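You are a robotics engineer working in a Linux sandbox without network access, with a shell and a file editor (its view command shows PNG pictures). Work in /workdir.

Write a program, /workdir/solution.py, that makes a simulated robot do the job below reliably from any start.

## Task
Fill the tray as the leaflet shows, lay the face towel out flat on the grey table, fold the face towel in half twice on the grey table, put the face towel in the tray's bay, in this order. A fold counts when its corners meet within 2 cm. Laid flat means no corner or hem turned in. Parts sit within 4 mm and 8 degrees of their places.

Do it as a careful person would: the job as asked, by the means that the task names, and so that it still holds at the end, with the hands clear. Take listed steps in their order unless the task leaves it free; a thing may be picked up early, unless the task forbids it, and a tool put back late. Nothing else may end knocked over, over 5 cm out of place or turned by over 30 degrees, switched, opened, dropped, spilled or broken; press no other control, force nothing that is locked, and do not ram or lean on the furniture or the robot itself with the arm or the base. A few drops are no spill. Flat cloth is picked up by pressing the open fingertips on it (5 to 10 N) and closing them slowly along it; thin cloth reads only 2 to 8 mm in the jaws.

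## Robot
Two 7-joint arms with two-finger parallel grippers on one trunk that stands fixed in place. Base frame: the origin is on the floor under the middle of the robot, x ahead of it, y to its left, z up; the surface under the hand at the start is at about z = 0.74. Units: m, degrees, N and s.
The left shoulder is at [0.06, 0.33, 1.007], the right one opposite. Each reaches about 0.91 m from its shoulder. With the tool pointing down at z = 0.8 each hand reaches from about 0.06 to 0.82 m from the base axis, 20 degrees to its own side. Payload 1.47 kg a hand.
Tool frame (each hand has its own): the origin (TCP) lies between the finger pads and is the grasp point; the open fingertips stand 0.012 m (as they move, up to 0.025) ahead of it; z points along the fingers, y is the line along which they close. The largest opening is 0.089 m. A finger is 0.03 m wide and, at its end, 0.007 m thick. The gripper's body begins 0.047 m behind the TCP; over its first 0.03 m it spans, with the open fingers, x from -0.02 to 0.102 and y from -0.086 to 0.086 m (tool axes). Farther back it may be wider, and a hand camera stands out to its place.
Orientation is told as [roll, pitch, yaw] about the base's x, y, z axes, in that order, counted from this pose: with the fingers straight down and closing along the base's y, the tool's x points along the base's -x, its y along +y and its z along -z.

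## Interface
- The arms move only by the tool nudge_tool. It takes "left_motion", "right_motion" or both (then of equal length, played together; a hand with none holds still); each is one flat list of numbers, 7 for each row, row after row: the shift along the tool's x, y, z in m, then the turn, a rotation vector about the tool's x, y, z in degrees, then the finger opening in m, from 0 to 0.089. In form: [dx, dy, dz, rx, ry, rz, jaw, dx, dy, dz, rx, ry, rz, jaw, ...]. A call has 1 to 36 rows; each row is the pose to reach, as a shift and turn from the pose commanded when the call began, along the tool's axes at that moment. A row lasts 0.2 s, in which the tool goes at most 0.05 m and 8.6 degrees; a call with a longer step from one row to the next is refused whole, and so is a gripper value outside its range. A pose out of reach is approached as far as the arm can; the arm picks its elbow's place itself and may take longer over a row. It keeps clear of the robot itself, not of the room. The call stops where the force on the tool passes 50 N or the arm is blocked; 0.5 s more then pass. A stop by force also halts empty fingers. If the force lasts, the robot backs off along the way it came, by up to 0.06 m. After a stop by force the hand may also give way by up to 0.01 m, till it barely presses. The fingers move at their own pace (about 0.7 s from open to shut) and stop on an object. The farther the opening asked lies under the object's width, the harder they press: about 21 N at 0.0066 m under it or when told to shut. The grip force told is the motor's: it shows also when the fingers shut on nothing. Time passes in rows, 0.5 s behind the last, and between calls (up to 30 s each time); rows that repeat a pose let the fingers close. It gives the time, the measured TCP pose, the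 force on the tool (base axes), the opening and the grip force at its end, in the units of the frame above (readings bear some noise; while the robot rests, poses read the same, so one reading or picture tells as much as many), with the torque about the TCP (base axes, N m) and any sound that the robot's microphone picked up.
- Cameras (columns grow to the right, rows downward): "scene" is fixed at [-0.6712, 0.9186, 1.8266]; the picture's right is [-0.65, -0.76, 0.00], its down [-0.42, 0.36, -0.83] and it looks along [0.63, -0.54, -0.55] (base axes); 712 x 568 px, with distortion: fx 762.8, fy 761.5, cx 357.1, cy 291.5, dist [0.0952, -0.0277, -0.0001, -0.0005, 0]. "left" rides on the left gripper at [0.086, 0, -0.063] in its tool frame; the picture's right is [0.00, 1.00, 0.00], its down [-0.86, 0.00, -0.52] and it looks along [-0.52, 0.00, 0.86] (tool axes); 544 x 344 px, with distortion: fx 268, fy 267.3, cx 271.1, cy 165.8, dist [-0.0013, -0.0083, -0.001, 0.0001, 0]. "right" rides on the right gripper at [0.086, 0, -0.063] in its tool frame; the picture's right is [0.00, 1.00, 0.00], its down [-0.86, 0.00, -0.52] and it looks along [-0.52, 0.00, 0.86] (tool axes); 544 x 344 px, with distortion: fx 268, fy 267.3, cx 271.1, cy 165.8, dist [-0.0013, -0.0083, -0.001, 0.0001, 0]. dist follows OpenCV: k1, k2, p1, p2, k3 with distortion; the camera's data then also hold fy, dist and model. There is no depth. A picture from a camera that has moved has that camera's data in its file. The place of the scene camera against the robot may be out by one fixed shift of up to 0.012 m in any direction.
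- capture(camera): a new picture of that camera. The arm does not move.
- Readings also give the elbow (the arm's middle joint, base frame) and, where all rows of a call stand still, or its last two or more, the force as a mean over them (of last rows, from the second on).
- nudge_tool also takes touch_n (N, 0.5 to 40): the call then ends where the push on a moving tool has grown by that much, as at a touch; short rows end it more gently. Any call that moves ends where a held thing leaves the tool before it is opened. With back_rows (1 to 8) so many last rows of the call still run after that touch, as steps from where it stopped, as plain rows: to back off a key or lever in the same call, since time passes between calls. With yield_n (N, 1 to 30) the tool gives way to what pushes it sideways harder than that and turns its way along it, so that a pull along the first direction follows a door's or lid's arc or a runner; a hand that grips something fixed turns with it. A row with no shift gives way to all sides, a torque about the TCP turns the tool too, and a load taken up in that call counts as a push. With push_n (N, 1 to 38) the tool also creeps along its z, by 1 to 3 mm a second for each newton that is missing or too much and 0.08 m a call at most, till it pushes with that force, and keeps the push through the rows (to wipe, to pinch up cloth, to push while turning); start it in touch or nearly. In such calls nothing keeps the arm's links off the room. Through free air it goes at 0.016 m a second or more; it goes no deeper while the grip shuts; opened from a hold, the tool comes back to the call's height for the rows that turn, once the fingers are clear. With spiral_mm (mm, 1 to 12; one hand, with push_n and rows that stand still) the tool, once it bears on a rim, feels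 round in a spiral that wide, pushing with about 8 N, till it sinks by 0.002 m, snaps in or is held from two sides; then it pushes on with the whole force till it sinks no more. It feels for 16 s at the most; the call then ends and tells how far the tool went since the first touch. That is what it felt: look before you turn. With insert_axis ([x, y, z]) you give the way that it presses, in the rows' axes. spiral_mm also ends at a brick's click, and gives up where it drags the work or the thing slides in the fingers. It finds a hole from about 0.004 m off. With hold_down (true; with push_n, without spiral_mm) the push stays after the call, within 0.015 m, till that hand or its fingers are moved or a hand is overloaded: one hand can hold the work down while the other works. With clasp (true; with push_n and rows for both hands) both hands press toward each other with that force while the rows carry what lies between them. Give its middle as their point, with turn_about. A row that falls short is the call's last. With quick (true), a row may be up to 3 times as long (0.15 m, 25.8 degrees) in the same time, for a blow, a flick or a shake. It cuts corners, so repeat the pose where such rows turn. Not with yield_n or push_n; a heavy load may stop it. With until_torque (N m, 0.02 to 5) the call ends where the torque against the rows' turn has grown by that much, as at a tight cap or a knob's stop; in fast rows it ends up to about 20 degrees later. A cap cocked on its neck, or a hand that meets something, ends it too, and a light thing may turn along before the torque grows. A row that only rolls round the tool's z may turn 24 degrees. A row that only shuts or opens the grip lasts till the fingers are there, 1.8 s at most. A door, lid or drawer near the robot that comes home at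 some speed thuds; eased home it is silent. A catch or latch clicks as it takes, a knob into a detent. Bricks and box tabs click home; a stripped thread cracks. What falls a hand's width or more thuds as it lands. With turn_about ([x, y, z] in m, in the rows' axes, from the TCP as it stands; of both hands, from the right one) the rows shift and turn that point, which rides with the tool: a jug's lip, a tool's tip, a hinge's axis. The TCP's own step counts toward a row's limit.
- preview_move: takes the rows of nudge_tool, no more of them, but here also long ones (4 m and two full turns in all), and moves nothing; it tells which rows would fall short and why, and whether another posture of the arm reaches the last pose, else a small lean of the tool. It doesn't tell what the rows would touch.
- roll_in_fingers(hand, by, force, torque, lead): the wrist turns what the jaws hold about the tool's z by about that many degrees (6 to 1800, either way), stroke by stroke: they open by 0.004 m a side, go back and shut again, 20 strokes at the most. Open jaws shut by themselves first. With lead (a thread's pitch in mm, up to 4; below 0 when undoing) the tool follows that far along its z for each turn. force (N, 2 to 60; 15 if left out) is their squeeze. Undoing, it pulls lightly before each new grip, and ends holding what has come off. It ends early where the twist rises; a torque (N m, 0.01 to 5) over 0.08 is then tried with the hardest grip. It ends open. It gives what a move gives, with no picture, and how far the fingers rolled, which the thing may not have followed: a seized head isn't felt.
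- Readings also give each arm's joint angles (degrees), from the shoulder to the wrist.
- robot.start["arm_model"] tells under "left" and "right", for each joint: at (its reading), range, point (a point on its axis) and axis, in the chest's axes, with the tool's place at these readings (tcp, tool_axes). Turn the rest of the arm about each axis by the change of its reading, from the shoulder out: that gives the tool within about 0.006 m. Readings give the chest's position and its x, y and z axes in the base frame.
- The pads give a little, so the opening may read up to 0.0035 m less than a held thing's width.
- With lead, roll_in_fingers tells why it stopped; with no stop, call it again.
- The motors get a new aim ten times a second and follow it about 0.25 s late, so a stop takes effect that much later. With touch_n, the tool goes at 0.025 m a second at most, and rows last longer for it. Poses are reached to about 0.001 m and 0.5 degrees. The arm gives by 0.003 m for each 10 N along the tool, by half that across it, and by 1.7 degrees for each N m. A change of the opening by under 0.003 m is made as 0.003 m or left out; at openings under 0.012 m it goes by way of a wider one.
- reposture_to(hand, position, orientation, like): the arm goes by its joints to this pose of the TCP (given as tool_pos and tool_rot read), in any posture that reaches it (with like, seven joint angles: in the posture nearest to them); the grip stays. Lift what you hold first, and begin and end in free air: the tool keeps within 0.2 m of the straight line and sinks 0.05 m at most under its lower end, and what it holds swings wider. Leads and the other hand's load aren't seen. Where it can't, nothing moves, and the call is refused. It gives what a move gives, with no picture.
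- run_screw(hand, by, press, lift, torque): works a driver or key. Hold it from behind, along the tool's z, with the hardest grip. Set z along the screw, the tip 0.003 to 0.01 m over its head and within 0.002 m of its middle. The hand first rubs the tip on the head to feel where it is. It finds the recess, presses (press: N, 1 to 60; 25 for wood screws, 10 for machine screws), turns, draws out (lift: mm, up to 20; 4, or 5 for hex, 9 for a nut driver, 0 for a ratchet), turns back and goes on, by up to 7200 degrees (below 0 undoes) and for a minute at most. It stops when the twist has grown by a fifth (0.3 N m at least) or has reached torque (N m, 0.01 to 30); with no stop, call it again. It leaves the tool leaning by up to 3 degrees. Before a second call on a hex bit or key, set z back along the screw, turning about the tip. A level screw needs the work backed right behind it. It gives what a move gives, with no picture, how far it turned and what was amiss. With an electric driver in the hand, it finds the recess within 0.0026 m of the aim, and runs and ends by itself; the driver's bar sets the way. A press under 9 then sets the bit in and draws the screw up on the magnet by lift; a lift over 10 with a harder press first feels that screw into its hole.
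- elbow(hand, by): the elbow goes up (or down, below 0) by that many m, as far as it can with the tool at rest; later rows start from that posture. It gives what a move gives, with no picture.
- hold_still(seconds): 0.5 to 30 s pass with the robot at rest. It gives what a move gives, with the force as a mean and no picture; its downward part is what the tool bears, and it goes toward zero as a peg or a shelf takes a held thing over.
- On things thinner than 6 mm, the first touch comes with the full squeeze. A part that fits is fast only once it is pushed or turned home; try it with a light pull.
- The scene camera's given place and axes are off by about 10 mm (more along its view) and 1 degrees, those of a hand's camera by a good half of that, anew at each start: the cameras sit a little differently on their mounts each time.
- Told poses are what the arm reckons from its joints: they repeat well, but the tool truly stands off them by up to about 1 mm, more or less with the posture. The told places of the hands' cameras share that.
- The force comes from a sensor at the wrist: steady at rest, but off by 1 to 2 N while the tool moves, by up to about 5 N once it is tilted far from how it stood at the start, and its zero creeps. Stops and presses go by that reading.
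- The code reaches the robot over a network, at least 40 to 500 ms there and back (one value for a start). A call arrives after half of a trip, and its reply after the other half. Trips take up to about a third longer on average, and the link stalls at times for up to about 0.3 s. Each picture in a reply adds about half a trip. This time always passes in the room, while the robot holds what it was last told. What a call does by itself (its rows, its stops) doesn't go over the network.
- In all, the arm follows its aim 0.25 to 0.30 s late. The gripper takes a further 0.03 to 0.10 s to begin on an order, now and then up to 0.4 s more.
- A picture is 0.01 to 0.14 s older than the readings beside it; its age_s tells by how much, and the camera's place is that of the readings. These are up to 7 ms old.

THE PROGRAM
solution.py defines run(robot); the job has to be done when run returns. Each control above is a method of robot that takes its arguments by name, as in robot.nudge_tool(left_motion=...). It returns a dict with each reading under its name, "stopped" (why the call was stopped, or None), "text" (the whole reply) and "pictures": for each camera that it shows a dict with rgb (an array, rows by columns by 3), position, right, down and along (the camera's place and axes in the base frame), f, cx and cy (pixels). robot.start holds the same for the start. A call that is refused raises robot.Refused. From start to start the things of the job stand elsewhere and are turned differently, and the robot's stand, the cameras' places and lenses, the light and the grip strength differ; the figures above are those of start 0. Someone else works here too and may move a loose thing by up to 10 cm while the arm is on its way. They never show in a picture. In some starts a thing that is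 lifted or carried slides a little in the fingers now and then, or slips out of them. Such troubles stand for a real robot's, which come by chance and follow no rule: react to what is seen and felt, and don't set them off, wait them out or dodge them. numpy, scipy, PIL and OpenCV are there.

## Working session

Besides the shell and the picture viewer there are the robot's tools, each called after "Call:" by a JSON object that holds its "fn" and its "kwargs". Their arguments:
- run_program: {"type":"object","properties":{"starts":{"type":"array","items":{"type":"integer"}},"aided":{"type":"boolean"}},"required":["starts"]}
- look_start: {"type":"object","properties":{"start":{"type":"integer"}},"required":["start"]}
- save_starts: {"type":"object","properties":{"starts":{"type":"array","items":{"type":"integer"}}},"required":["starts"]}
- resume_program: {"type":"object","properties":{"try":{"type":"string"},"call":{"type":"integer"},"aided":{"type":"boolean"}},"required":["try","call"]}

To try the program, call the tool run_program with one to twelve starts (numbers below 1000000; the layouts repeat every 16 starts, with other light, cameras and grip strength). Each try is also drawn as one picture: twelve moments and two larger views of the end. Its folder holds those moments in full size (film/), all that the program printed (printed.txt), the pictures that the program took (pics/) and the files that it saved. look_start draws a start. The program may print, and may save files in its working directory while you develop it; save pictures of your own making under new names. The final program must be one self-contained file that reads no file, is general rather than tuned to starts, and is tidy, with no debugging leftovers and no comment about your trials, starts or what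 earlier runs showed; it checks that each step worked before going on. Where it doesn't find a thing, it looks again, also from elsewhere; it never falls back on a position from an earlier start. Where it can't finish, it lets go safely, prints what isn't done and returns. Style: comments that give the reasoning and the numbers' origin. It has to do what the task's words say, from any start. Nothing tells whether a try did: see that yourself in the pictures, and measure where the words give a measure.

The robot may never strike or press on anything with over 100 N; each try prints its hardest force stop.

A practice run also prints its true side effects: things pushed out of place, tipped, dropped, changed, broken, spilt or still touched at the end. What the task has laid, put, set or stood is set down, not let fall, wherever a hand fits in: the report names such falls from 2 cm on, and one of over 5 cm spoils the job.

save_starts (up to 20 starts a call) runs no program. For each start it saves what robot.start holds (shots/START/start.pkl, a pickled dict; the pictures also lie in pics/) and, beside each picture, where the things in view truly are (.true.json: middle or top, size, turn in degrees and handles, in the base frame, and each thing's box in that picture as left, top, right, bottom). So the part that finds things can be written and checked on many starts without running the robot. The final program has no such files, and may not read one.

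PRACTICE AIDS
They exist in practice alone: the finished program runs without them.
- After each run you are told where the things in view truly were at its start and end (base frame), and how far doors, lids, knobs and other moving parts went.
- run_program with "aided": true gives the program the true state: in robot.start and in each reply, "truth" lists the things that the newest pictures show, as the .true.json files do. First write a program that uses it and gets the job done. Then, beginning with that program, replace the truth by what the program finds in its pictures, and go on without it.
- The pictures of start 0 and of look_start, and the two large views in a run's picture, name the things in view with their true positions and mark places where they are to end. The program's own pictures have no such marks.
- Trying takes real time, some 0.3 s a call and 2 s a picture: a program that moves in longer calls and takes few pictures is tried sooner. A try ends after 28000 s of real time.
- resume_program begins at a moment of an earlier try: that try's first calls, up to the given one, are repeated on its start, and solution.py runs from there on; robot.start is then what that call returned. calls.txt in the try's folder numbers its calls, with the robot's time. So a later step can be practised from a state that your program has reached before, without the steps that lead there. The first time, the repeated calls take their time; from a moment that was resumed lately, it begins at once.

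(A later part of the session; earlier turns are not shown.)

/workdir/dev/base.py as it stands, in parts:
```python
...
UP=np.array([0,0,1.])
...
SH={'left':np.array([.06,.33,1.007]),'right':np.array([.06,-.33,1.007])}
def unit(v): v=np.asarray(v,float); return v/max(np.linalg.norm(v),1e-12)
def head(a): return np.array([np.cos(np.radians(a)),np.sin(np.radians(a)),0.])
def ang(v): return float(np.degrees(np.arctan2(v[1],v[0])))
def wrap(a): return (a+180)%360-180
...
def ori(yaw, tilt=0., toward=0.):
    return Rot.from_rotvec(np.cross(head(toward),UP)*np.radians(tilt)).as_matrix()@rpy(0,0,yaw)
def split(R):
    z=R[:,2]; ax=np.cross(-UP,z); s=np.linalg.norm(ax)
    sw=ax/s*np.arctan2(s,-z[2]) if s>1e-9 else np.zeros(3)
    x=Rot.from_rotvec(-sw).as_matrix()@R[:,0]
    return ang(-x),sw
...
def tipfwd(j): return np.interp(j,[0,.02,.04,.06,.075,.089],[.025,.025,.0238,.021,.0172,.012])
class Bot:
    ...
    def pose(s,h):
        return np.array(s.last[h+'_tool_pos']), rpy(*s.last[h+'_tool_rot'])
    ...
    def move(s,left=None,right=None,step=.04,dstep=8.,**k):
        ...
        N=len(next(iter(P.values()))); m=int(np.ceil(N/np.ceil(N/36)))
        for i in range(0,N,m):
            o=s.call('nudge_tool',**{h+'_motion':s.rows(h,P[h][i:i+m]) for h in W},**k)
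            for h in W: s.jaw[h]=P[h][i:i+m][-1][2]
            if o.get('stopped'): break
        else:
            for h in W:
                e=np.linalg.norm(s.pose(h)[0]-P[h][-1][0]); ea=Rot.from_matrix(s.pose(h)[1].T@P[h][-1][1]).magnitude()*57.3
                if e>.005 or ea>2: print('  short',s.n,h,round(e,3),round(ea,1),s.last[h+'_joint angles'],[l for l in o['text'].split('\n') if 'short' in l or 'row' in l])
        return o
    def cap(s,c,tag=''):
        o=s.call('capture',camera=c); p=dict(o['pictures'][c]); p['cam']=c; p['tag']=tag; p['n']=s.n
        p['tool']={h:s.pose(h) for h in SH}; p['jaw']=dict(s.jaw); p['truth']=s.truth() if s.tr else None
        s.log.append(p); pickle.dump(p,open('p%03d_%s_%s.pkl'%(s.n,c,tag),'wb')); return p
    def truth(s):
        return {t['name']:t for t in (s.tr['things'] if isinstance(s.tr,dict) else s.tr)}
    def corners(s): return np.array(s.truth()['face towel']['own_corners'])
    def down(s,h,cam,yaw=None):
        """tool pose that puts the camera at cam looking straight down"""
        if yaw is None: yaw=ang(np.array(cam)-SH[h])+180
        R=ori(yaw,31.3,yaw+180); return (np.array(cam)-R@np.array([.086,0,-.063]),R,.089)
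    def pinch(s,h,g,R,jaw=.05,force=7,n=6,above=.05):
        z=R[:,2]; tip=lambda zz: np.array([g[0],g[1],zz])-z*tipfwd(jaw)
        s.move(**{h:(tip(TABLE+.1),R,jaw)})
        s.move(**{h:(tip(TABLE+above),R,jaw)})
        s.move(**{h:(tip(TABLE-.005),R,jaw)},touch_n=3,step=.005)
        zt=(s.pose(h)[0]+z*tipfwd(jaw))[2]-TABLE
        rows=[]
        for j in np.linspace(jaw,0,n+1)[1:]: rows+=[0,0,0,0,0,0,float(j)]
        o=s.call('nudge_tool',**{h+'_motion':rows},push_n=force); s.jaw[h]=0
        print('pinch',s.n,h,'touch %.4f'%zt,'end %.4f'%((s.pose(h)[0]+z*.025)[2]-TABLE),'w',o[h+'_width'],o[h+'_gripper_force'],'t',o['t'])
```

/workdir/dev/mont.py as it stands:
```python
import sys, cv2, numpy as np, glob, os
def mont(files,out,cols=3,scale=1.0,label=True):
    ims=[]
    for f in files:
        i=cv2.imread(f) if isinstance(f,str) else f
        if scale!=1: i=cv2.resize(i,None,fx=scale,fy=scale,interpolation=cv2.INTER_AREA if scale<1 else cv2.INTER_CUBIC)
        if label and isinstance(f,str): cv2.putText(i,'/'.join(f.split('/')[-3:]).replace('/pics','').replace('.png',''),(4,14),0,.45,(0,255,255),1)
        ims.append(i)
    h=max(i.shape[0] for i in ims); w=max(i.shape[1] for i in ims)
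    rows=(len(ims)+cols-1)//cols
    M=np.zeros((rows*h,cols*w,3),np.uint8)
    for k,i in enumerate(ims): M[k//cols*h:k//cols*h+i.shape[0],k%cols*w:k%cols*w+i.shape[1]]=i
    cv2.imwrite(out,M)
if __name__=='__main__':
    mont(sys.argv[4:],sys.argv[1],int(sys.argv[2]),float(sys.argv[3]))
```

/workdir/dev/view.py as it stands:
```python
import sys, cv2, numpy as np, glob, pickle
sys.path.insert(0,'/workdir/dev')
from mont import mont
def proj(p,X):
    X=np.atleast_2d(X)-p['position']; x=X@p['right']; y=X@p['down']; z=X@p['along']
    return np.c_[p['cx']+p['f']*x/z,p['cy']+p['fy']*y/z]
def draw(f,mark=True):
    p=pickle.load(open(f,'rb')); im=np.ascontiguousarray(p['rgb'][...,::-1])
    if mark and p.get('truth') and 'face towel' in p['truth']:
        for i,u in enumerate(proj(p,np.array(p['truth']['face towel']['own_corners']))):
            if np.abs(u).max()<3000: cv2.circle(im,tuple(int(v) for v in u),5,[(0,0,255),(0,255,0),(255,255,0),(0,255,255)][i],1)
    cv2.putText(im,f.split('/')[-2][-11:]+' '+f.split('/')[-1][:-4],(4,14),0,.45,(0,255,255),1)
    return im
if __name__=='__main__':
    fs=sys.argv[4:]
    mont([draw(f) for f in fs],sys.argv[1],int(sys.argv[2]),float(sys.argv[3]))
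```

View /workdir/tmp/m.png

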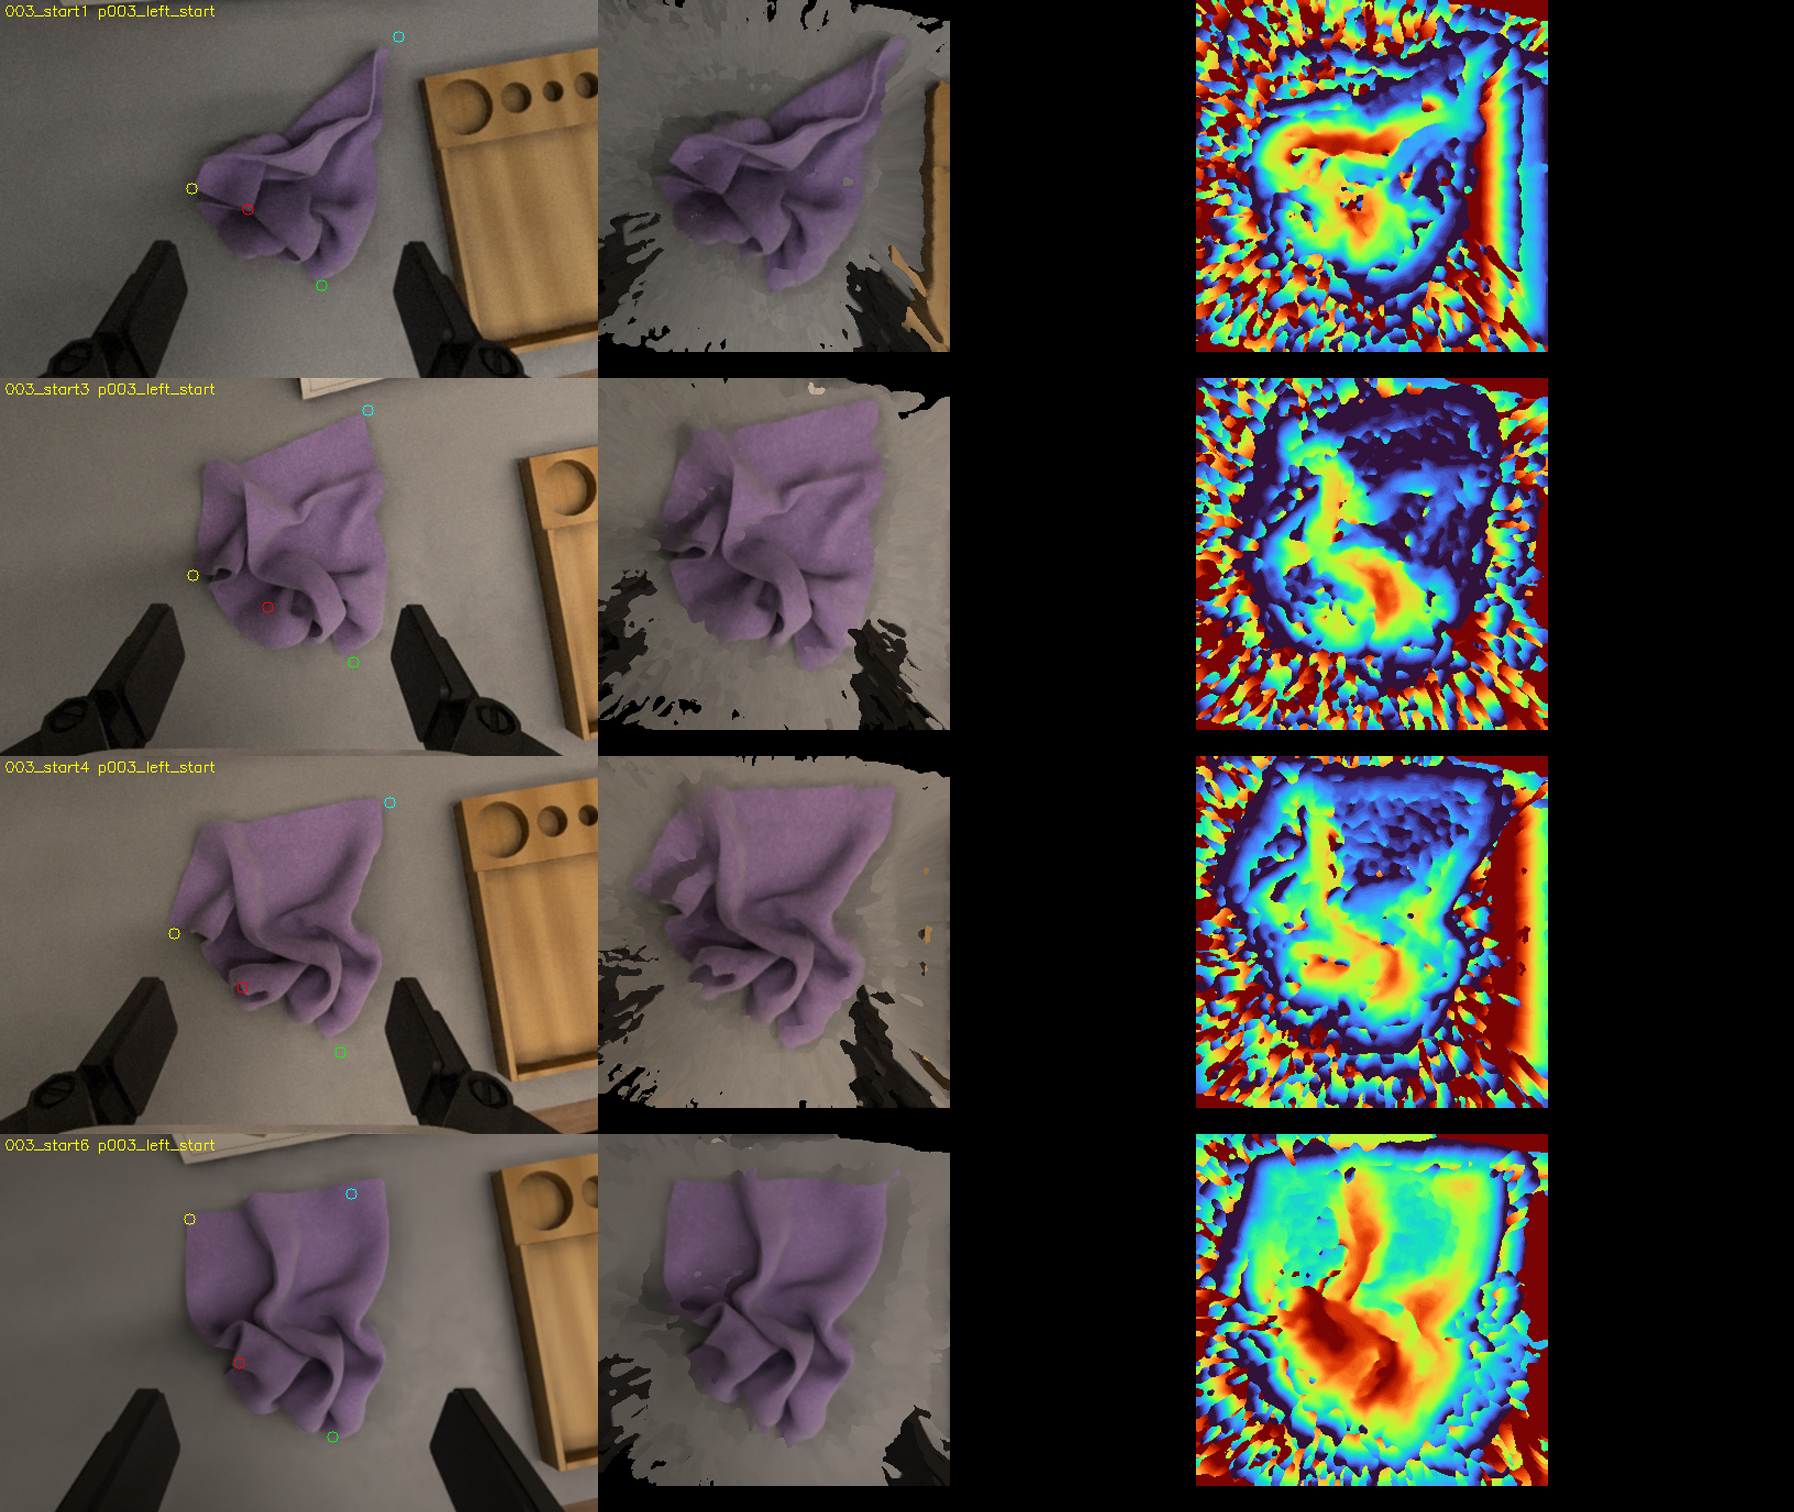

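```bash
cd /workdir && cat >> dev/base.py <<'EOF'
    def tipgo(s,**kw):
        """waypoints given for the fingertip midpoint: (tip,R,jaw)"""
        k={q:v for q,v in kw.items() if q not in SH}; W={}
        for h in SH:
            if h in kw:
                ws=kw[h] if isinstance(kw[h],list) else [kw[h]]
                W[h]=[(np.array(t)-R[:,2]*tipfwd(j),R,j) for t,R,j in ws]
        return s.move(**W,**k)
    def tip(s,h):
        p,R=s.pose(h); return p+R[:,2]*tipfwd(s.last[h+'_width'])
    def looks(s,h,c,tag,z=1.08,n=1,yaw=180):
        for d in ([0,0,0],[0,.05,0],[.05,0,0],[0,-.05,0])[:n]:
            s.move(**{h:s.down(h,np.array([c[0],c[1],z])+d,yaw)}); s.cap(h,tag)
LOG=open('log.txt','w')
def log(*a): print(*a,file=LOG,flush=True)
def pickyaw(h,g,d,away):
    az=ang(g-SH[h]); c=[y for y in (ang(d)-90,ang(d)+90) if abs(wrap(y-az))>35]
    return max(c,key=lambda y:-head(y)@away)
def leanfor(h,g,yaw):
    r=np.linalg.norm((g-SH[h])[:2]); az=ang(g-SH[h]); t=yaw if abs(wrap(yaw-az))<90 else yaw+180
    need=max(0,r-.68)/max(.3,np.cos(np.radians(t-az)))
    return ori(yaw,min(40,np.degrees(need/.23)),t)
EOF
sed -i "s/print('pinch'/log('pinch'/; s/print('  short'/log('  short'/" dev/base.py
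cat > dev/e3.py <<'EOF'
def run(robot):
    b=Bot(robot); t0=time.time()
    T=b.truth(); bay=np.array(T["tray's bay"]['top']); edge=bay[0]-.151; y0=bay[1]+.118
    c=np.array(T['face towel']['centre']); C=b.corners()
    far=C[np.argmax(C[:,0]-C[:,1])]; near=C[np.argmin(C[:,0])]
    b.move(left=([.4,.35,1.05],ori(180)),right=([.35,-.3,1.05],ori(-180)))
    for h,k,o in (('left',far,near),('right',near,far)):
        d=c-k; d[2]=0; d=unit(d); g=k+d*.022
        yaw=pickyaw(h,g,d,unit(k-o)); R=leanfor(h,g,yaw)
        b.pinch(h,g,R); b.cap(h,'pinch')
        if h=='left':
            b.tipgo(left=(g+[-.03,.10,.02],R,0),step=.02)
    L,Rr=b.tip('left'),b.tip('right'); m=(L+Rr)/2; a0=ang(L-Rr); w=np.linalg.norm(L-Rr); log(L,Rr,w,a0)
    def snap(h,want):
        y=split(b.pose(h)[1])[0]; return y
    yl,yr=snap('left',0),snap('right',0); log('yaws',yl,yr)
    Rl,Rrr=b.pose('left')[1],b.pose('right')[1]
    z=1.07
    b.tipgo(left=([L[0],L[1],z],Rl,0),right=([Rr[0],Rr[1],z],Rrr,0),step=.03)
    b.cap('scene','up')
    yc=y0+.19; Rl,Rrr=ori(-90+360,15,-90),ori(90-360,15,90)
    def at(x,z,w=.265,j=0): return dict(left=([x,yc+w/2,z],Rl,j),right=([x,yc-w/2,z],Rrr,j))
    b.tipgo(**at(edge+.33,z),step=.02,dstep=6); o=b.cap('scene','hang'); log('hang',b.corners().tolist(),b.last['left_ft_force'],b.last['right_ft_force'])
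    b.cap('left','hang');b.cap('right','hang')
    pts=[(edge+.33,1.05),(edge+.24,.94),(edge+.14,.83),(edge+.07,.77),(edge+.04,.752)]
    b.tipgo(left=[at(*p)['left'] for p in pts],right=[at(*p)['right'] for p in pts],step=.025)
    b.cap('scene','down'); log('down',b.corners().tolist()); b.cap('left','down')
    b.tipgo(**at(edge+.04,.752,j=.04)); b.tipgo(**at(edge+.02,.85,j=.04))
    b.move(right=([.35,-.3,1.05],ori(-180)))
    b.looks('left',[edge+.17,yc],'flat',z=1.15)
    log('flat',b.n,b.corners().tolist(),b.truth()['face towel']['lies_open'],b.truth()['face towel']['top_z'])
    log('real',time.time()-t0)
EOF
cat dev/base.py dev/e3.py > solution.py
```

```text
(no output)
```

Call:
{"fn": "run_program", "kwargs": {"starts": [1,4,11], "aided": true}}

```text
start 1: the program crashed; ended at 34 s after 20 calls; force stops 0; side effects: gt towel is still touched; picture: runs/004_start1/film.png
truly, at the start (base frame, m): small soap dish middle [0.73, -0.233, 0.751], turned 152.0 degrees; bath foam bottle middle [0.642, -0.333, 0.782], turned -134.0 degrees; lip balm stick middle [0.431, -0.398, 0.771], turned -15.0 degrees; body oil bottle middle [0.346, -0.281, 0.776], turned -133.0 degrees; foot soak jar middle [0.454, -0.317, 0.766], turned -40.0 degrees; round guest soap middle [0.371, -0.397, 0.751], turned 55.0 degrees; face towel middle [0.505, 0.151, 0.761], its own corners [[0.489, 0.205, 0.743], [0.401, 0.146, 0.743], [0.629, 0.029, 0.753], [0.518, 0.242, 0.783]], 31% lying open; grey table top [0.62, 0.109, 0.74], turned 90.0 degrees; tray's bay top [0.411, -0.117, 0.746], turned 90.0 degrees; guest tray middle [0.445, -0.116, 0.751], turned -90.0 degrees; leaflet middle [0.806, 0.139, 0.873], turned -97.0 degrees
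truly, at the end (base frame, m): small soap dish middle [0.73, -0.233, 0.751], turned 152.0 degrees; bath foam bottle middle [0.642, -0.333, 0.782], turned -134.0 degrees; lip balm stick middle [0.431, -0.398, 0.771], turned -15.0 degrees; body oil bottle middle [0.346, -0.281, 0.776], turned -133.0 degrees; foot soak jar middle [0.454, -0.317, 0.766], turned -40.0 degrees; round guest soap middle [0.371, -0.397, 0.751], turned 55.0 degrees; face towel middle [0.493, 0.159, 0.978], its own corners [[0.396, 0.166, 0.916], [0.404, 0.106, 0.93], [0.586, 0.148, 1.072], [0.577, 0.159, 0.841]], 21% lying open; grey table top [0.62, 0.109, 0.74], turned 90.0 degrees; tray's bay top [0.411, -0.117, 0.746], turned 90.0 degrees; leaflet middle [0.806, 0.139, 0.873], turned -97.0 degrees; guest tray middle [0.445, -0.116, 0.751], turned -90.0 degrees
Traceback (most recent call last):
  File "solution.py", line 139, in run
    b.tipgo(left=[at(*p)['left'] for p in pts],right=[at(*p)['right'] for p in pts],step=.025)
    ~~~~~~~^^^^^^^^^^^^^^^^^^^^^^^^^^^^^^^^^^^^^^^^^^^^^^^^^^^^^^^^^^^^^^^^^^^^^^^^^^^^^^^^^^^
  File "solution.py", line 99, in tipgo
    return s.move(**W,**k)
           ~~~~~~^^^^^^^^^
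  File "solution.py", line 63, in move
    o=s.call('nudge_tool',**{h+'_motion':s.rows(h,P[h][i:i+m]) for h in W},**k)
  File "solution.py", line 28, in call
    o=getattr(s.r,name)(**k); s.n+=1
Refused: row 1 steps farther than a row can; nothing moved

start 4: the program ran to its end; ended at 66 s after 26 calls; force stops 0; side effects: none; picture: runs/004_start4/film.png
truly, at the start (base frame, m): small soap dish middle [0.347, -0.463, 0.751], turned -158.0 degrees; bath foam bottle middle [0.471, -0.324, 0.782], turned 50.0 degrees; lip balm stick middle [0.635, -0.459, 0.771], turned -105.0 degrees; body oil bottle middle [0.744, -0.301, 0.776], turned 115.0 degrees; foot soak jar middle [0.396, -0.385, 0.766], turned -176.0 degrees; round guest soap middle [0.582, -0.417, 0.751], turned 75.0 degrees; face towel middle [0.489, 0.144, 0.758], its own corners [[0.453, 0.208, 0.743], [0.371, 0.123, 0.743], [0.61, 0.029, 0.743], [0.518, 0.266, 0.745]], 43% lying open; grey table top [0.62, 0.059, 0.74], turned 90.0 degrees; tray's bay top [0.411, -0.167, 0.746], turned 90.0 degrees; guest tray middle [0.445, -0.166, 0.751], turned -90.0 degrees
truly, at the end (base frame, m): small soap dish middle [0.347, -0.463, 0.751], turned -158.0 degrees; bath foam bottle middle [0.471, -0.324, 0.782], turned 50.0 degrees; lip balm stick middle [0.635, -0.459, 0.771], turned -105.0 degrees; body oil bottle middle [0.744, -0.301, 0.776], turned 115.0 degrees; foot soak jar middle [0.396, -0.385, 0.766], turned -176.0 degrees; round guest soap middle [0.582, -0.417, 0.751], turned 75.0 degrees; face towel middle [0.461, 0.278, 0.754], its own corners [[0.423, 0.204, 0.743], [0.547, 0.195, 0.743], [0.284, 0.25, 0.759], [0.56, 0.253, 0.778]], 36% lying open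; grey table top [0.62, 0.059, 0.74], turned 90.0 degrees; tray's bay top [0.411, -0.167, 0.746], turned 90.0 degrees; guest tray middle [0.445, -0.166, 0.751], turned -90.0 degrees

start 11: the program ran to its end; ended at 75 s after 27 calls; force stops 0; side effects: none; picture: runs/004_start11/film.png
truly, at the start (base frame, m): small soap dish middle [0.299, -0.304, 0.751], turned -4.0 degrees; bath foam bottle middle [0.335, -0.394, 0.782], turned 143.0 degrees; lip balm stick middle [0.627, -0.083, 0.771], turned 178.0 degrees; body oil bottle middle [0.41, -0.317, 0.776], turned 57.0 degrees; foot soak jar middle [0.539, -0.342, 0.766], turned 103.0 degrees; round guest soap middle [0.478, -0.281, 0.751], turned 174.0 degrees; face towel middle [0.488, 0.254, 0.761], its own corners [[0.442, 0.29, 0.743], [0.394, 0.183, 0.743], [0.649, 0.246, 0.743], [0.472, 0.362, 0.745]], 34% lying open; grey table top [0.62, 0.109, 0.74], turned 90.0 degrees; tray's bay top [0.411, -0.117, 0.746], turned 90.0 degrees; guest tray middle [0.445, -0.116, 0.751], turned -90.0 degrees; leaflet middle [0.813, 0.098, 0.873], turned -101.0 degrees
truly, at the end (base frame, m): small soap dish middle [0.299, -0.304, 0.751], turned -4.0 degrees; bath foam bottle middle [0.335, -0.394, 0.782], turned 143.0 degrees; lip balm stick middle [0.627, -0.083, 0.771], turned 178.0 degrees; body oil bottle middle [0.41, -0.317, 0.776], turned 57.0 degrees; foot soak jar middle [0.539, -0.342, 0.766], turned 103.0 degrees; round guest soap middle [0.478, -0.281, 0.751], turned 174.0 degrees; face towel middle [0.457, 0.3, 0.757], its own corners [[0.435, 0.285, 0.743], [0.527, 0.311, 0.793], [0.278, 0.331, 0.761], [0.546, 0.345, 0.78]], 34% lying open; grey table top [0.62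, 0.109, 0.74], turned 90.0 degrees; tray's bay top [0.411, -0.117, 0.746], turned 90.0 degrees; guest tray middle [0.445, -0.116, 0.751], turned -90.0 degrees
```

```bash
cd /workdir; cat runs/004*/log.txt | cut -c1-260; python3 dev/view.py tmp/m.png 5 0.62 $(for s in 1 4 11; do ls runs/004_start$s/*.pkl | grep -E "pinch|scene_hang|left_down|flat"; done)
```

```text
pinch 5 left touch 0.0082 end 0.0063 w 0.0063 17.5 t 14.8
  short 8 right 0.033 6.3 [-103.7, -27.8, 150.4, 99.3, 16.1, 57.3, -45.7] ['right hand out of reach, approached as far as the arm can: row 13 (row 13: the arm would meet the other arm; short by 0.034 m and 6.0 degrees)']
pinch 11 right touch 0.0182 end 0.0133 w 0.0036 19.0 t 27.4
[0.58223732 0.14518479 0.76890076] [0.42485584 0.14794219 0.75330171] 0.15817669350143856 -1.003745255068729
yaws -134.6993018647548 -87.50157081427034
  short 15 left 0.184 46.7 [24.3, 16.7, -6.1, 74.7, 1.4, 88.8, 64.2] ['left hand out of reach, approached as far as the arm can: row 1 (row 1: the arm would meet the other arm; short by 0.004 m and 1.0 degrees)', 'right hand out of reach, approached as far as 
  short 15 right 0.19 177.5 [-106.2, -32.8, 143.1, 56.9, 19.0, 95.3, -49.1] ['left hand out of reach, approached as far as the arm can: row 1 (row 1: the arm would meet the other arm; short by 0.004 m and 1.0 degrees)', 'right hand out of reach, approached as 
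hang [[0.386, 0.163, 0.918], [0.404, 0.105, 0.93], [0.586, 0.148, 1.072], [0.572, 0.146, 0.843]] [-0.1, -0.3, -0.6] [0.4, 0.4, -0.4]
pinch 5 left touch 0.0045 end 0.0030 w 0.006 6.0 t 22.3
pinch 11 right touch 0.0163 end 0.0118 w 0.0 3.6 t 42.0
[0.59627368 0.34659378 0.7584005 ] [0.41330399 0.1971795  0.75180034] 0.23631778562675354 39.23530435568936
yaws -92.89947639949652 -52.599999999999994
hang [[0.481, 0.295, 0.743], [0.614, 0.321, 0.831], [0.591, 0.322, 1.07], [0.652, 0.304, 0.815]] [0.4, 0.4, 0.1] [0.7, -0.1, 1.3]
down [[0.435, 0.285, 0.743], [0.526, 0.311, 0.794], [0.303, 0.324, 0.751], [0.545, 0.345, 0.78]]
flat 27 [[0.435, 0.285, 0.743], [0.527, 0.311, 0.793], [0.278, 0.331, 0.761], [0.546, 0.345, 0.78]] 0.34 0.793
real 102.75026535987854
pinch 5 left touch 0.0043 end 0.0031 w 0.0073 4.0 t 22.6
  short 7 left 0.006 0.6 [13.4, 27.6, 7.1, 112.7, -4.2, 40.3, 69.5] []
pinch 11 right touch 0.0160 end 0.0115 w 0.0 20.7 t 36.9
[0.5626184  0.14487147 0.75790099] [0.39466443 0.12767299 0.75150065] 0.16895350779909588 5.846706279167428
yaws -133.40043633519284 -80.10034906735676
hang [[0.477, 0.203, 0.743], [0.588, 0.171, 0.826], [0.591, 0.275, 1.07], [0.681, 0.299, 0.818]] [0.6, -0.3, -0.5] [0.2, 0.3, -0.1]
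down [[0.422, 0.204, 0.743], [0.547, 0.197, 0.743], [0.3, 0.277, 0.752], [0.558, 0.253, 0.781]]
flat 26 [[0.423, 0.204, 0.743], [0.547, 0.195, 0.743], [0.284, 0.25, 0.759], [0.56, 0.253, 0.778]] 0.36 0.778
real 99.12547945976257
```

View /workdir/tmp/m.png

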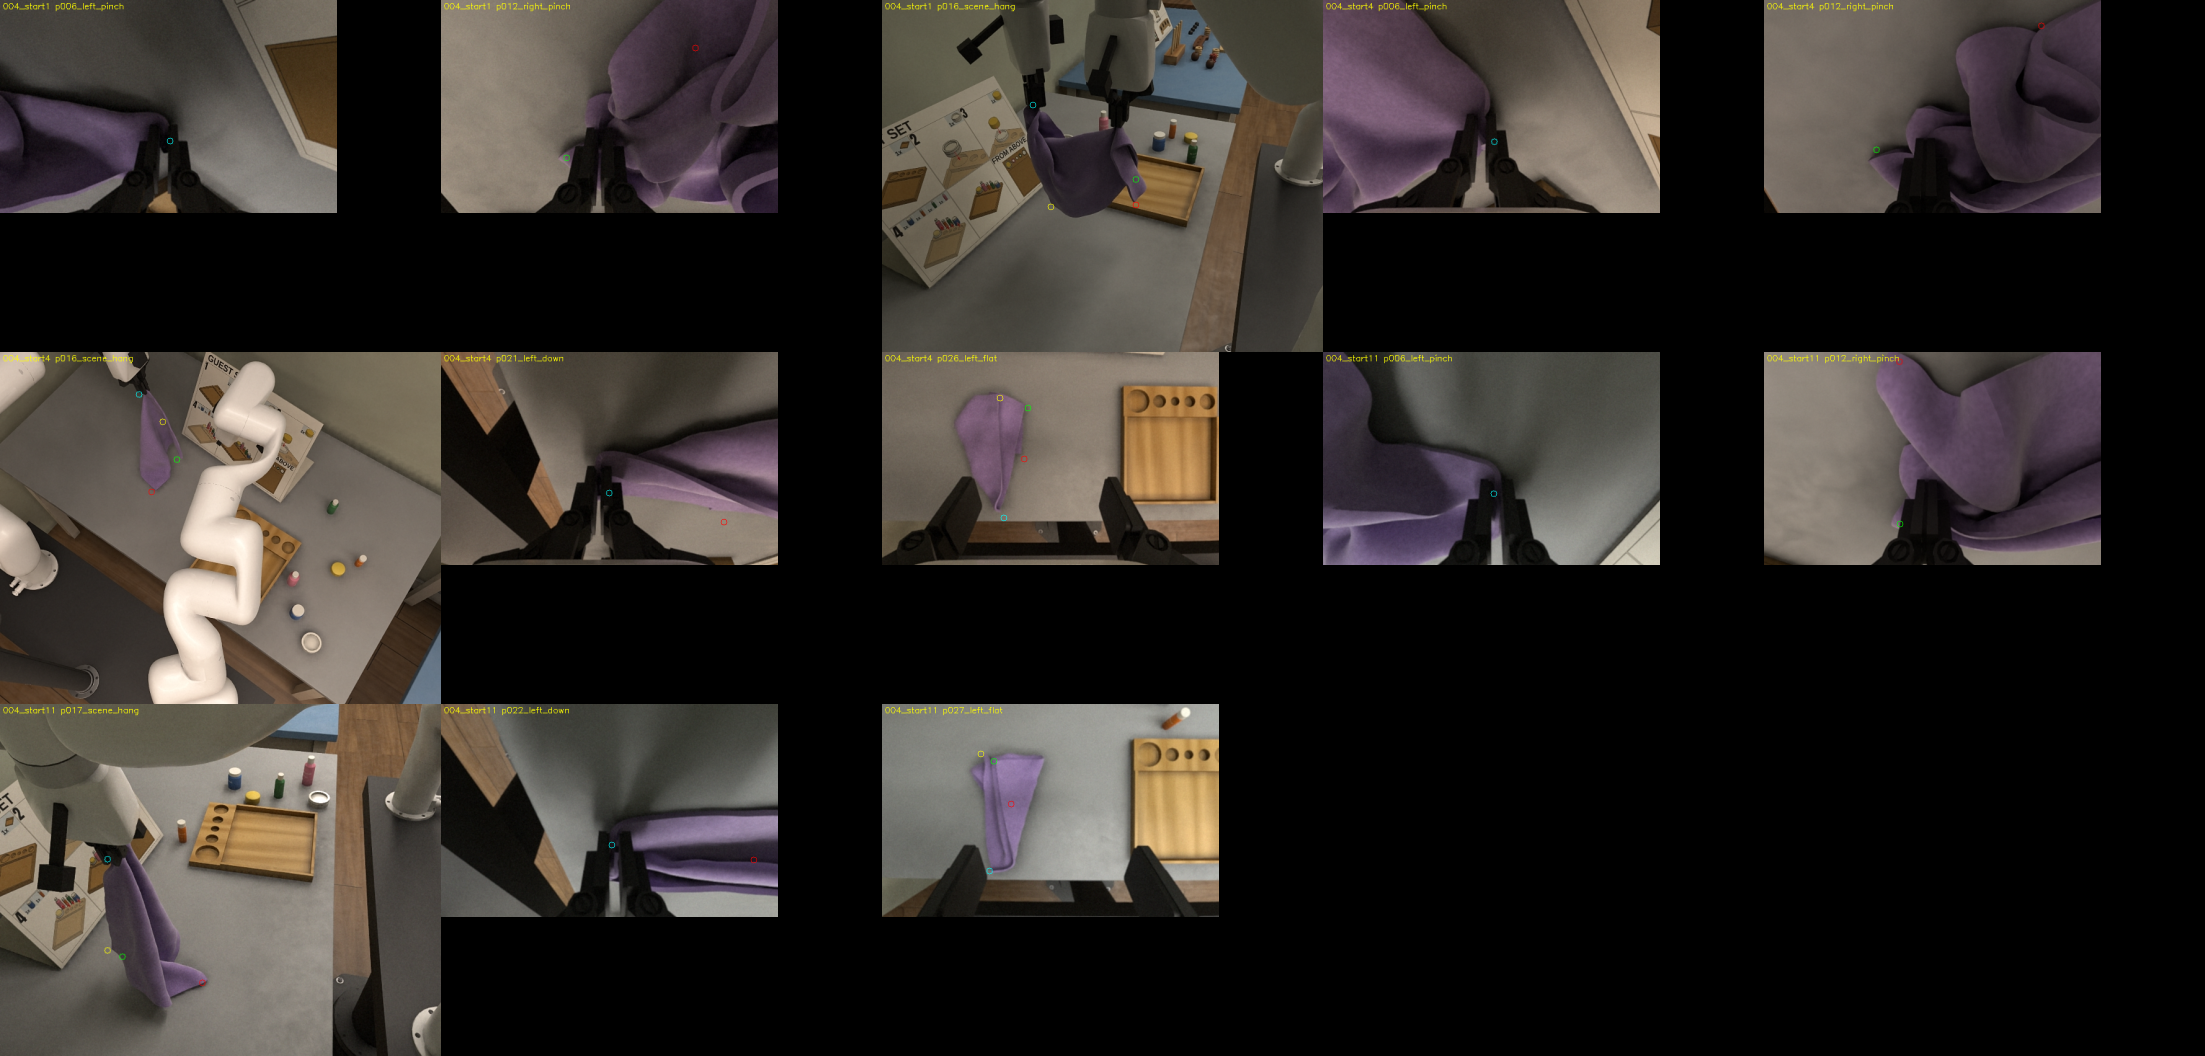

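```bash
cd /workdir && cat >> dev/base.py <<'EOF'
def wrist_reach(h,p,R):
    z=R[:,2]; v=p-z*.247-SH[h]; al=v@z; ra=np.linalg.norm(v-al*z)
    return np.hypot(al,ra-.076)
def lean(h,tip,R,j=0):
    az=ang(tip-SH[h])
    for t in np.arange(0,70,1.):
        Q=Rot.from_rotvec(np.cross(head(az),UP)*np.radians(t)).as_matrix()@R
        if wrist_reach(h,tip-Q[:,2]*tipfwd(j),Q)<.632: break
    return Q
def lw(h,tip,R,j=0): tip=np.array(tip,float); return (tip,lean(h,tip,R,j),j)
def both(b,wl,wr,**k):
    return b.tipgo(left=[lw('left',*w) for w in wl],right=[lw('right',*w) for w in wr],**k)
def rnd(a,n=3): return np.round(np.asarray(a,float),n).tolist()
def towel(b):
    t=b.truth()['face towel']; C=np.array(t['own_corners'])
    return rnd(C),'sides',rnd(np.linalg.norm(C-np.roll(C,-1,0),axis=1)),t['lies_open'],t['top_z']
EOF
cat > dev/e4.py <<'EOF'
def run(robot):
    b=Bot(robot); t0=time.time()
    b.cap('right','x'); b.jaw['left']=0
    T=b.truth(); bay=np.array(T["tray's bay"]['top']); edge=bay[0]-.151; y0=bay[1]+.118
    C=b.corners(); A=b.tip('left'); c=np.array(T['face towel']['centre'])
    k=max([C[1],C[3]],key=lambda q:abs(q[0]-A[0])-(q[2]-.743)*10); log(k)
    e=unit((A-k)*[1,1,0]); s=np.sign(np.cross(e,c-k)[2]); d=head(ang(e)+45*s); g=k+d*.02
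    yaw=ang(e)+180+45*s
    b.pinch('right',g,lean('right',g*[1,1,0]+UP*.745,ori(yaw))); b.cap('right','pinch')
    L,Rr=b.tip('left'),b.tip('right'); log(L,Rr,np.linalg.norm(L-Rr),ang(L-Rr),yaw)
    z=1.07; yc=y0+.2
    Rl,Rq=ori(90,20,-90),ori(-90,20,90)
    m=(L+Rr)/2; e=unit((L-Rr)*[1,1,0])
    both(b,[(m+e*.12+UP*.12,b.pose('left')[1])],[(m-e*.12+UP*.12,b.pose('right')[1])],step=.02)
    def at(pts,w=.25,j=0,**k): return both(b,[([x,yc+w/2,z],Rl,j) for x,z in pts],[([x,yc-w/2,z],Rq,j) for x,z in pts],**k)
    at([(edge+.2,z)],w=.23,step=.025,dstep=6); b.cap('scene','hang'); log('hang',towel(b))
    for w in (.25,.26,.27,.28):
        o=at([(edge+.2,z)]*3,w=w,step=.005); log(w,np.linalg.norm(b.tip('left')-b.tip('right')),o['left_ft_force'],o['right_ft_force'],o['left_width'],o['right_width'],towel(b))
        if abs(o['left_ft_force'][1]-o['right_ft_force'][1])>5: break
    w=.26
    at([(edge+.37,z)],w,step=.015)
    b.cap('scene','hang');b.cap('left','hang');b.cap('right','hang')
    at([(edge+.33,1.02),(edge+.24,.92),(edge+.14,.82),(edge+.08,.77),(edge+.04,.752)],w,step=.025)
    b.cap('scene','down'); log('down',towel(b)); b.cap('left','down')
    at([(edge+.04,.752)],w,j=.04); at([(edge+.02,.85)],w,j=.04)
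    b.move(right=([.35,-.3,1.05],ori(-180)))
    b.looks('left',[edge+.17,yc],'flat',z=1.15)
    log('flat',b.n,towel(b))
    log('real',time.time()-t0)
EOF
cat dev/base.py dev/e4.py > solution.py; sed -n 17,25p runs/003_start3/calls.txt
```

```text
17 32.1 s capture
18 32.2 s capture
19 37.8 s nudge_tool
20 41.2 s nudge_tool
21 41.2 s capture
22 42.9 s nudge_tool
23 42.9 s capture
24 46.5 s nudge_tool
25 50.8 s nudge_tool
```

Call:
{"fn": "resume_program", "kwargs": {"try": "003_start3", "call": 21, "aided": true}}

```text
start 3: the program ran to its end; ended at 77 s after 23 calls; force stops 0; side effects: none; picture: runs/005_start3/film.png
truly, at the start (base frame, m): small soap dish middle [0.587, -0.301, 0.751], turned -178.0 degrees; bath foam bottle middle [0.421, -0.366, 0.782], turned -103.0 degrees; lip balm stick middle [0.506, -0.355, 0.771], turned -40.0 degrees; body oil bottle middle [0.549, -0.449, 0.776], turned -22.0 degrees; foot soak jar middle [0.459, -0.302, 0.766], turned -82.0 degrees; round guest soap middle [0.642, -0.393, 0.751], turned 115.0 degrees; face towel middle [0.582, 0.253, 0.758], its own corners [[0.542, 0.292, 0.743], [0.472, 0.217, 0.743], [0.719, 0.157, 0.743], [0.587, 0.359, 0.747]], 43% lying open; grey table top [0.67, 0.109, 0.74], turned 90.0 degrees; tray's bay top [0.461, -0.116, 0.746], turned 90.0 degrees; guest tray middle [0.495, -0.116, 0.751], turned -90.0 degrees
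truly, at the end (base frame, m): small soap dish middle [0.587, -0.301, 0.751], turned -178.0 degrees; bath foam bottle middle [0.421, -0.366, 0.782], turned -103.0 degrees; lip balm stick middle [0.506, -0.355, 0.771], turned -40.0 degrees; body oil bottle middle [0.549, -0.449, 0.776], turned -22.0 degrees; foot soak jar middle [0.459, -0.302, 0.766], turned -82.0 degrees; round guest soap middle [0.642, -0.393, 0.751], turned 115.0 degrees; face towel middle [0.47, 0.201, 0.743], its own corners [[0.616, 0.048, 0.744], [0.322, 0.059, 0.744], [0.329, 0.345, 0.755], [0.618, 0.345, 0.743]], 99% lying open; grey table top [0.67, 0.109, 0.74], turned 90.0 degrees; tray's bay top [0.461, -0.116, 0.746], turned 90.0 degrees; guest tray middle [0.495, -0.116, 0.751], turned -90.0 degrees
```

```bash
cd /workdir; R=$(ls -d runs/* | tail -1); cat $R/log.txt | cut -c1-300; python3 dev/view.py tmp/m.png 4 0.75 $(ls $R/*.pkl | tail -8)
```

```text
[0.334 0.266 0.746]
pinch 5 right touch 0.0049 end 0.0029 w 0.0044 22.3 t 50.9
[0.48153096 0.48296925 0.76640004] [0.35433714 0.27217344 0.74290152] 0.24731623980502362 58.893292344224015 190.7799901470638
  short 7 right 0.007 1.0 [56.4, 47.0, 13.1, 61.4, -9.8, 72.9, 57.7] []
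hang ([[0.572, 0.056, 0.827], [0.509, 0.066, 1.066], [0.512, 0.318, 1.07], [0.539, 0.319, 0.8]], 'sides', [0.247, 0.252, 0.271, 0.266], 0.13, 1.083)
0.25 0.24915820166013417 [-0.5, -1.6, -0.3] [0.2, -0.6, -1.2] 0.0036 0.004 ([[0.569, 0.053, 0.827], [0.51, 0.057, 1.066], [0.511, 0.328, 1.069], [0.522, 0.329, 0.797]], 'sides', [0.246, 0.271, 0.272, 0.282], 0.11, 1.083)
0.26 0.2588016690812182 [-0.6, -4.0, -0.2] [0.2, 1.7, -1.1] 0.0036 0.004 ([[0.514, 0.042, 0.82], [0.51, 0.052, 1.067], [0.511, 0.332, 1.069], [0.515, 0.332, 0.796]], 'sides', [0.247, 0.28, 0.273, 0.291], 0.1, 1.084)
down ([[0.616, 0.048, 0.744], [0.353, 0.053, 0.749], [0.352, 0.334, 0.75], [0.617, 0.345, 0.743]], 'sides', [0.263, 0.281, 0.265, 0.297], 0.93, 0.765)
flat 23 ([[0.616, 0.048, 0.744], [0.322, 0.059, 0.744], [0.329, 0.345, 0.755], [0.618, 0.345, 0.743]], 'sides', [0.294, 0.286, 0.289, 0.297], 0.99, 0.755)
real 59.518346071243286
```

View /workdir/tmp/m.png

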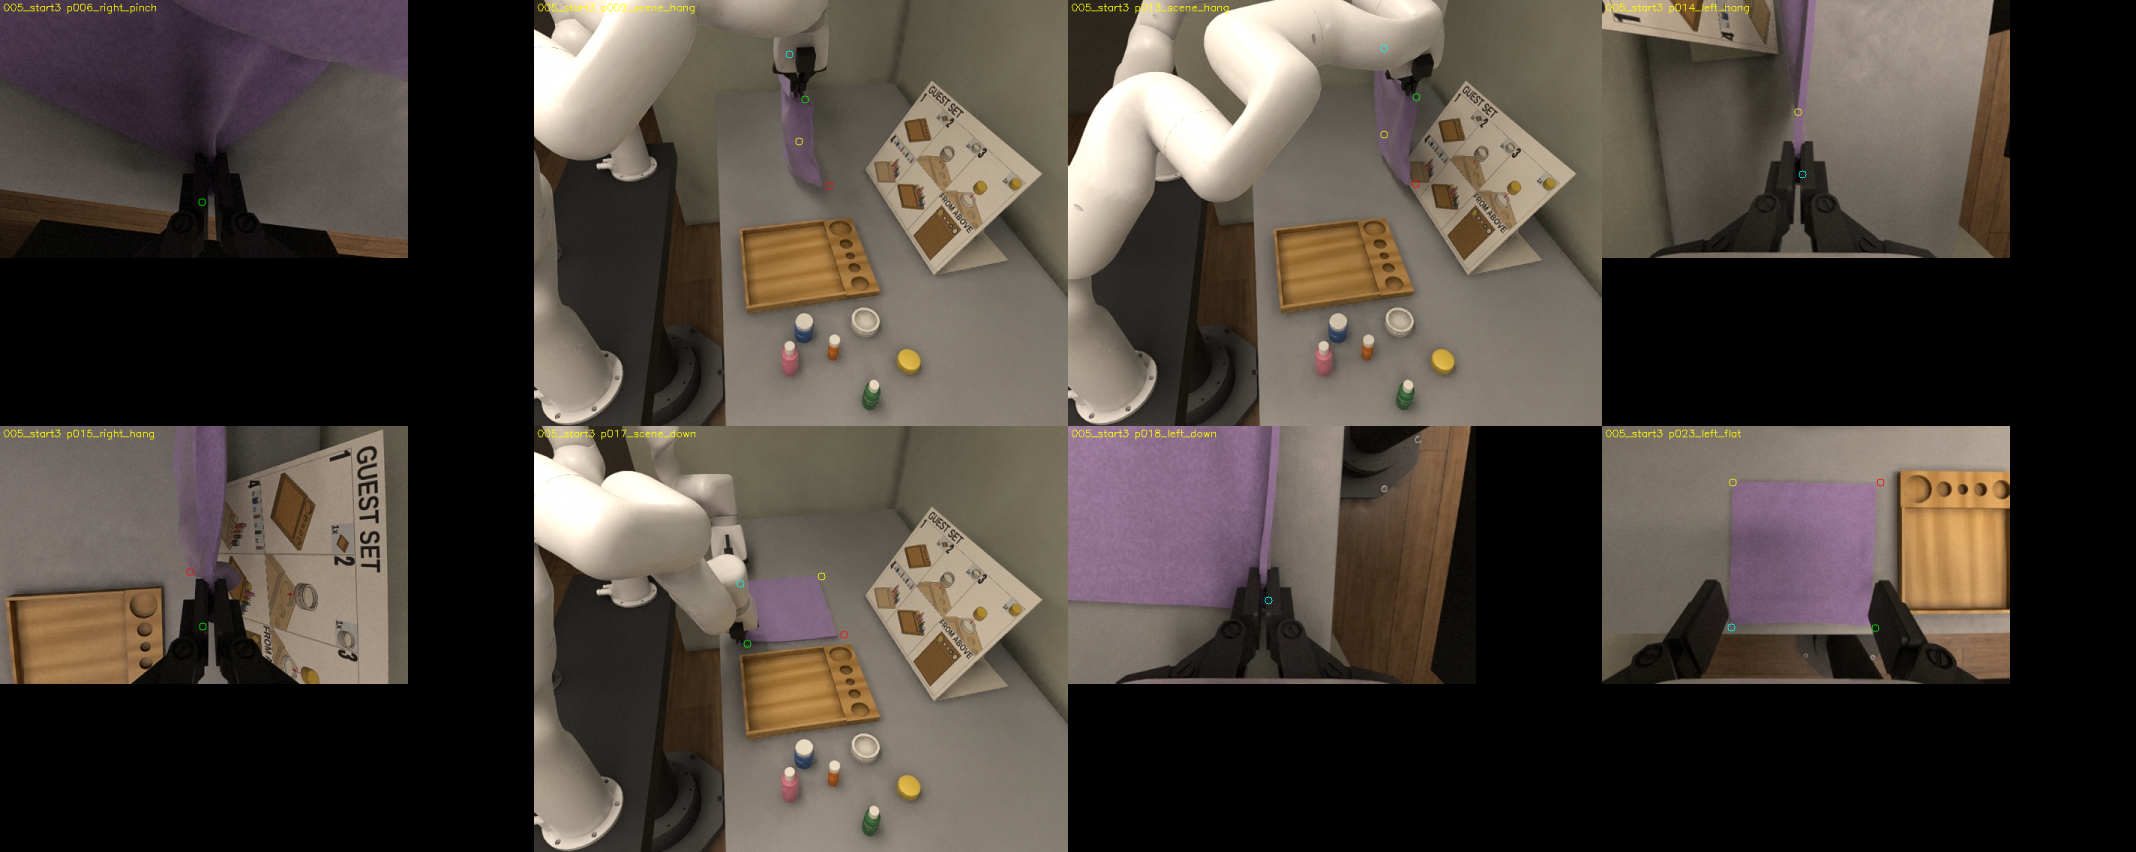

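```bash
cd /workdir; tail -2 runs/005_start3/calls.txt; cat > dev/e5.py <<'EOF'
def run(robot):
    b=Bot(robot); t0=time.time()
    b.cap('left','x')
    T=b.truth(); bay=np.array(T["tray's bay"]['top']); edge=bay[0]-.151; y0=bay[1]+.118
    def named():
        C=b.corners(); c=C.mean(0)
        return {n:int(np.argmax((C-c)@np.array(v))) for n,v in dict(fl=(1,1,0),fr=(1,-1,0),nl=(-1,1,0),nr=(-1,-1,0)).items()}
    N=named(); C=b.corners(); log(towel(b))
    ins=.02
    G={'left':C[N['fl']]+head(225)*ins,'right':C[N['fr']]+head(135)*ins}
    Y={'left':135,'right':-135}
    for h in ('left','right'):
        b.pinch(h,G[h],lean(h,G[h],ori(Y[h]))); b.cap(h,'pinch'); log(h,rnd(b.tip(h)),towel(b))
    # fold far -> near
    E={'left':C[N['nl']]+[.0+.012,-.014,0],'right':C[N['nr']]+[.012,.014,0]}
    W={h:[] for h in G}
    for f in np.linspace(0,1,9)[1:]:
        for h in G:
            p=G[h]+(E[h]-G[h])*(1-np.cos(np.pi*f))/2; p[2]=.745+.085*np.sin(np.pi*f)**.8+.012*f
            s=1 if h=='left' else -1
            W[h].append((p,ori(Y[h]-s*90*f)))
    both(b,W['left'][:4],W['right'][:4],step=.02); b.cap('scene','mid'); log('mid',towel(b))
    both(b,W['left'][4:],W['right'][4:],step=.02); b.cap('left','end');b.cap('right','end'); log('end',rnd(b.tip('left')),rnd(b.tip('right')),towel(b))
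    both(b,[(*W['left'][-1],.04)],[(*W['right'][-1],.04)]); b.cap('left','open'); log('open',towel(b))
    both(b,[(W['left'][-1][0]+UP*.1,W['left'][-1][1],.04)],[(W['right'][-1][0]+UP*.1,W['right'][-1][1],.04)],step=.02)
    b.move(right=([.35,-.3,1.05],ori(-180)))
    b.looks('left',[edge+.1,y0+.2],'fold',z=1.02)
    log('fold',b.n,towel(b))
    log('real',time.time()-t0)
EOF
cat dev/base.py dev/e5.py > solution.py
```

```text
43 76.7 s nudge_tool
44 76.7 s capture
```

Call:
{"fn": "resume_program", "kwargs": {"try": "005_start3", "call": 44, "aided": true}}

```text
start 3: the program ran to its end; ended at 123 s after 22 calls; force stops 0; side effects: none; picture: runs/006_start3/film.png
truly, at the start (base frame, m): small soap dish middle [0.587, -0.301, 0.751], turned -178.0 degrees; bath foam bottle middle [0.421, -0.366, 0.782], turned -103.0 degrees; lip balm stick middle [0.506, -0.355, 0.771], turned -40.0 degrees; body oil bottle middle [0.549, -0.449, 0.776], turned -22.0 degrees; foot soak jar middle [0.459, -0.302, 0.766], turned -82.0 degrees; round guest soap middle [0.642, -0.393, 0.751], turned 115.0 degrees; face towel middle [0.582, 0.253, 0.758], its own corners [[0.542, 0.292, 0.743], [0.472, 0.217, 0.743], [0.719, 0.157, 0.743], [0.587, 0.359, 0.747]], 43% lying open; grey table top [0.67, 0.109, 0.74], turned 90.0 degrees; tray's bay top [0.461, -0.116, 0.746], turned 90.0 degrees; guest tray middle [0.495, -0.116, 0.751], turned -90.0 degrees
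truly, at the end (base frame, m): small soap dish middle [0.587, -0.301, 0.751], turned -178.0 degrees; bath foam bottle middle [0.421, -0.366, 0.782], turned -103.0 degrees; lip balm stick middle [0.506, -0.355, 0.771], turned -40.0 degrees; body oil bottle middle [0.549, -0.449, 0.776], turned -22.0 degrees; foot soak jar middle [0.459, -0.302, 0.766], turned -82.0 degrees; round guest soap middle [0.642, -0.393, 0.751], turned 115.0 degrees; face towel middle [0.386, 0.211, 0.746], its own corners [[0.285, 0.074, 0.749], [0.353, 0.055, 0.743], [0.334, 0.346, 0.743], [0.307, 0.36, 0.756]], 58% lying open; grey table top [0.67, 0.109, 0.74], turned 90.0 degrees; tray's bay top [0.461, -0.116, 0.746], turned 90.0 degrees; guest tray middle [0.495, -0.116, 0.751], turned -90.0 degrees
```

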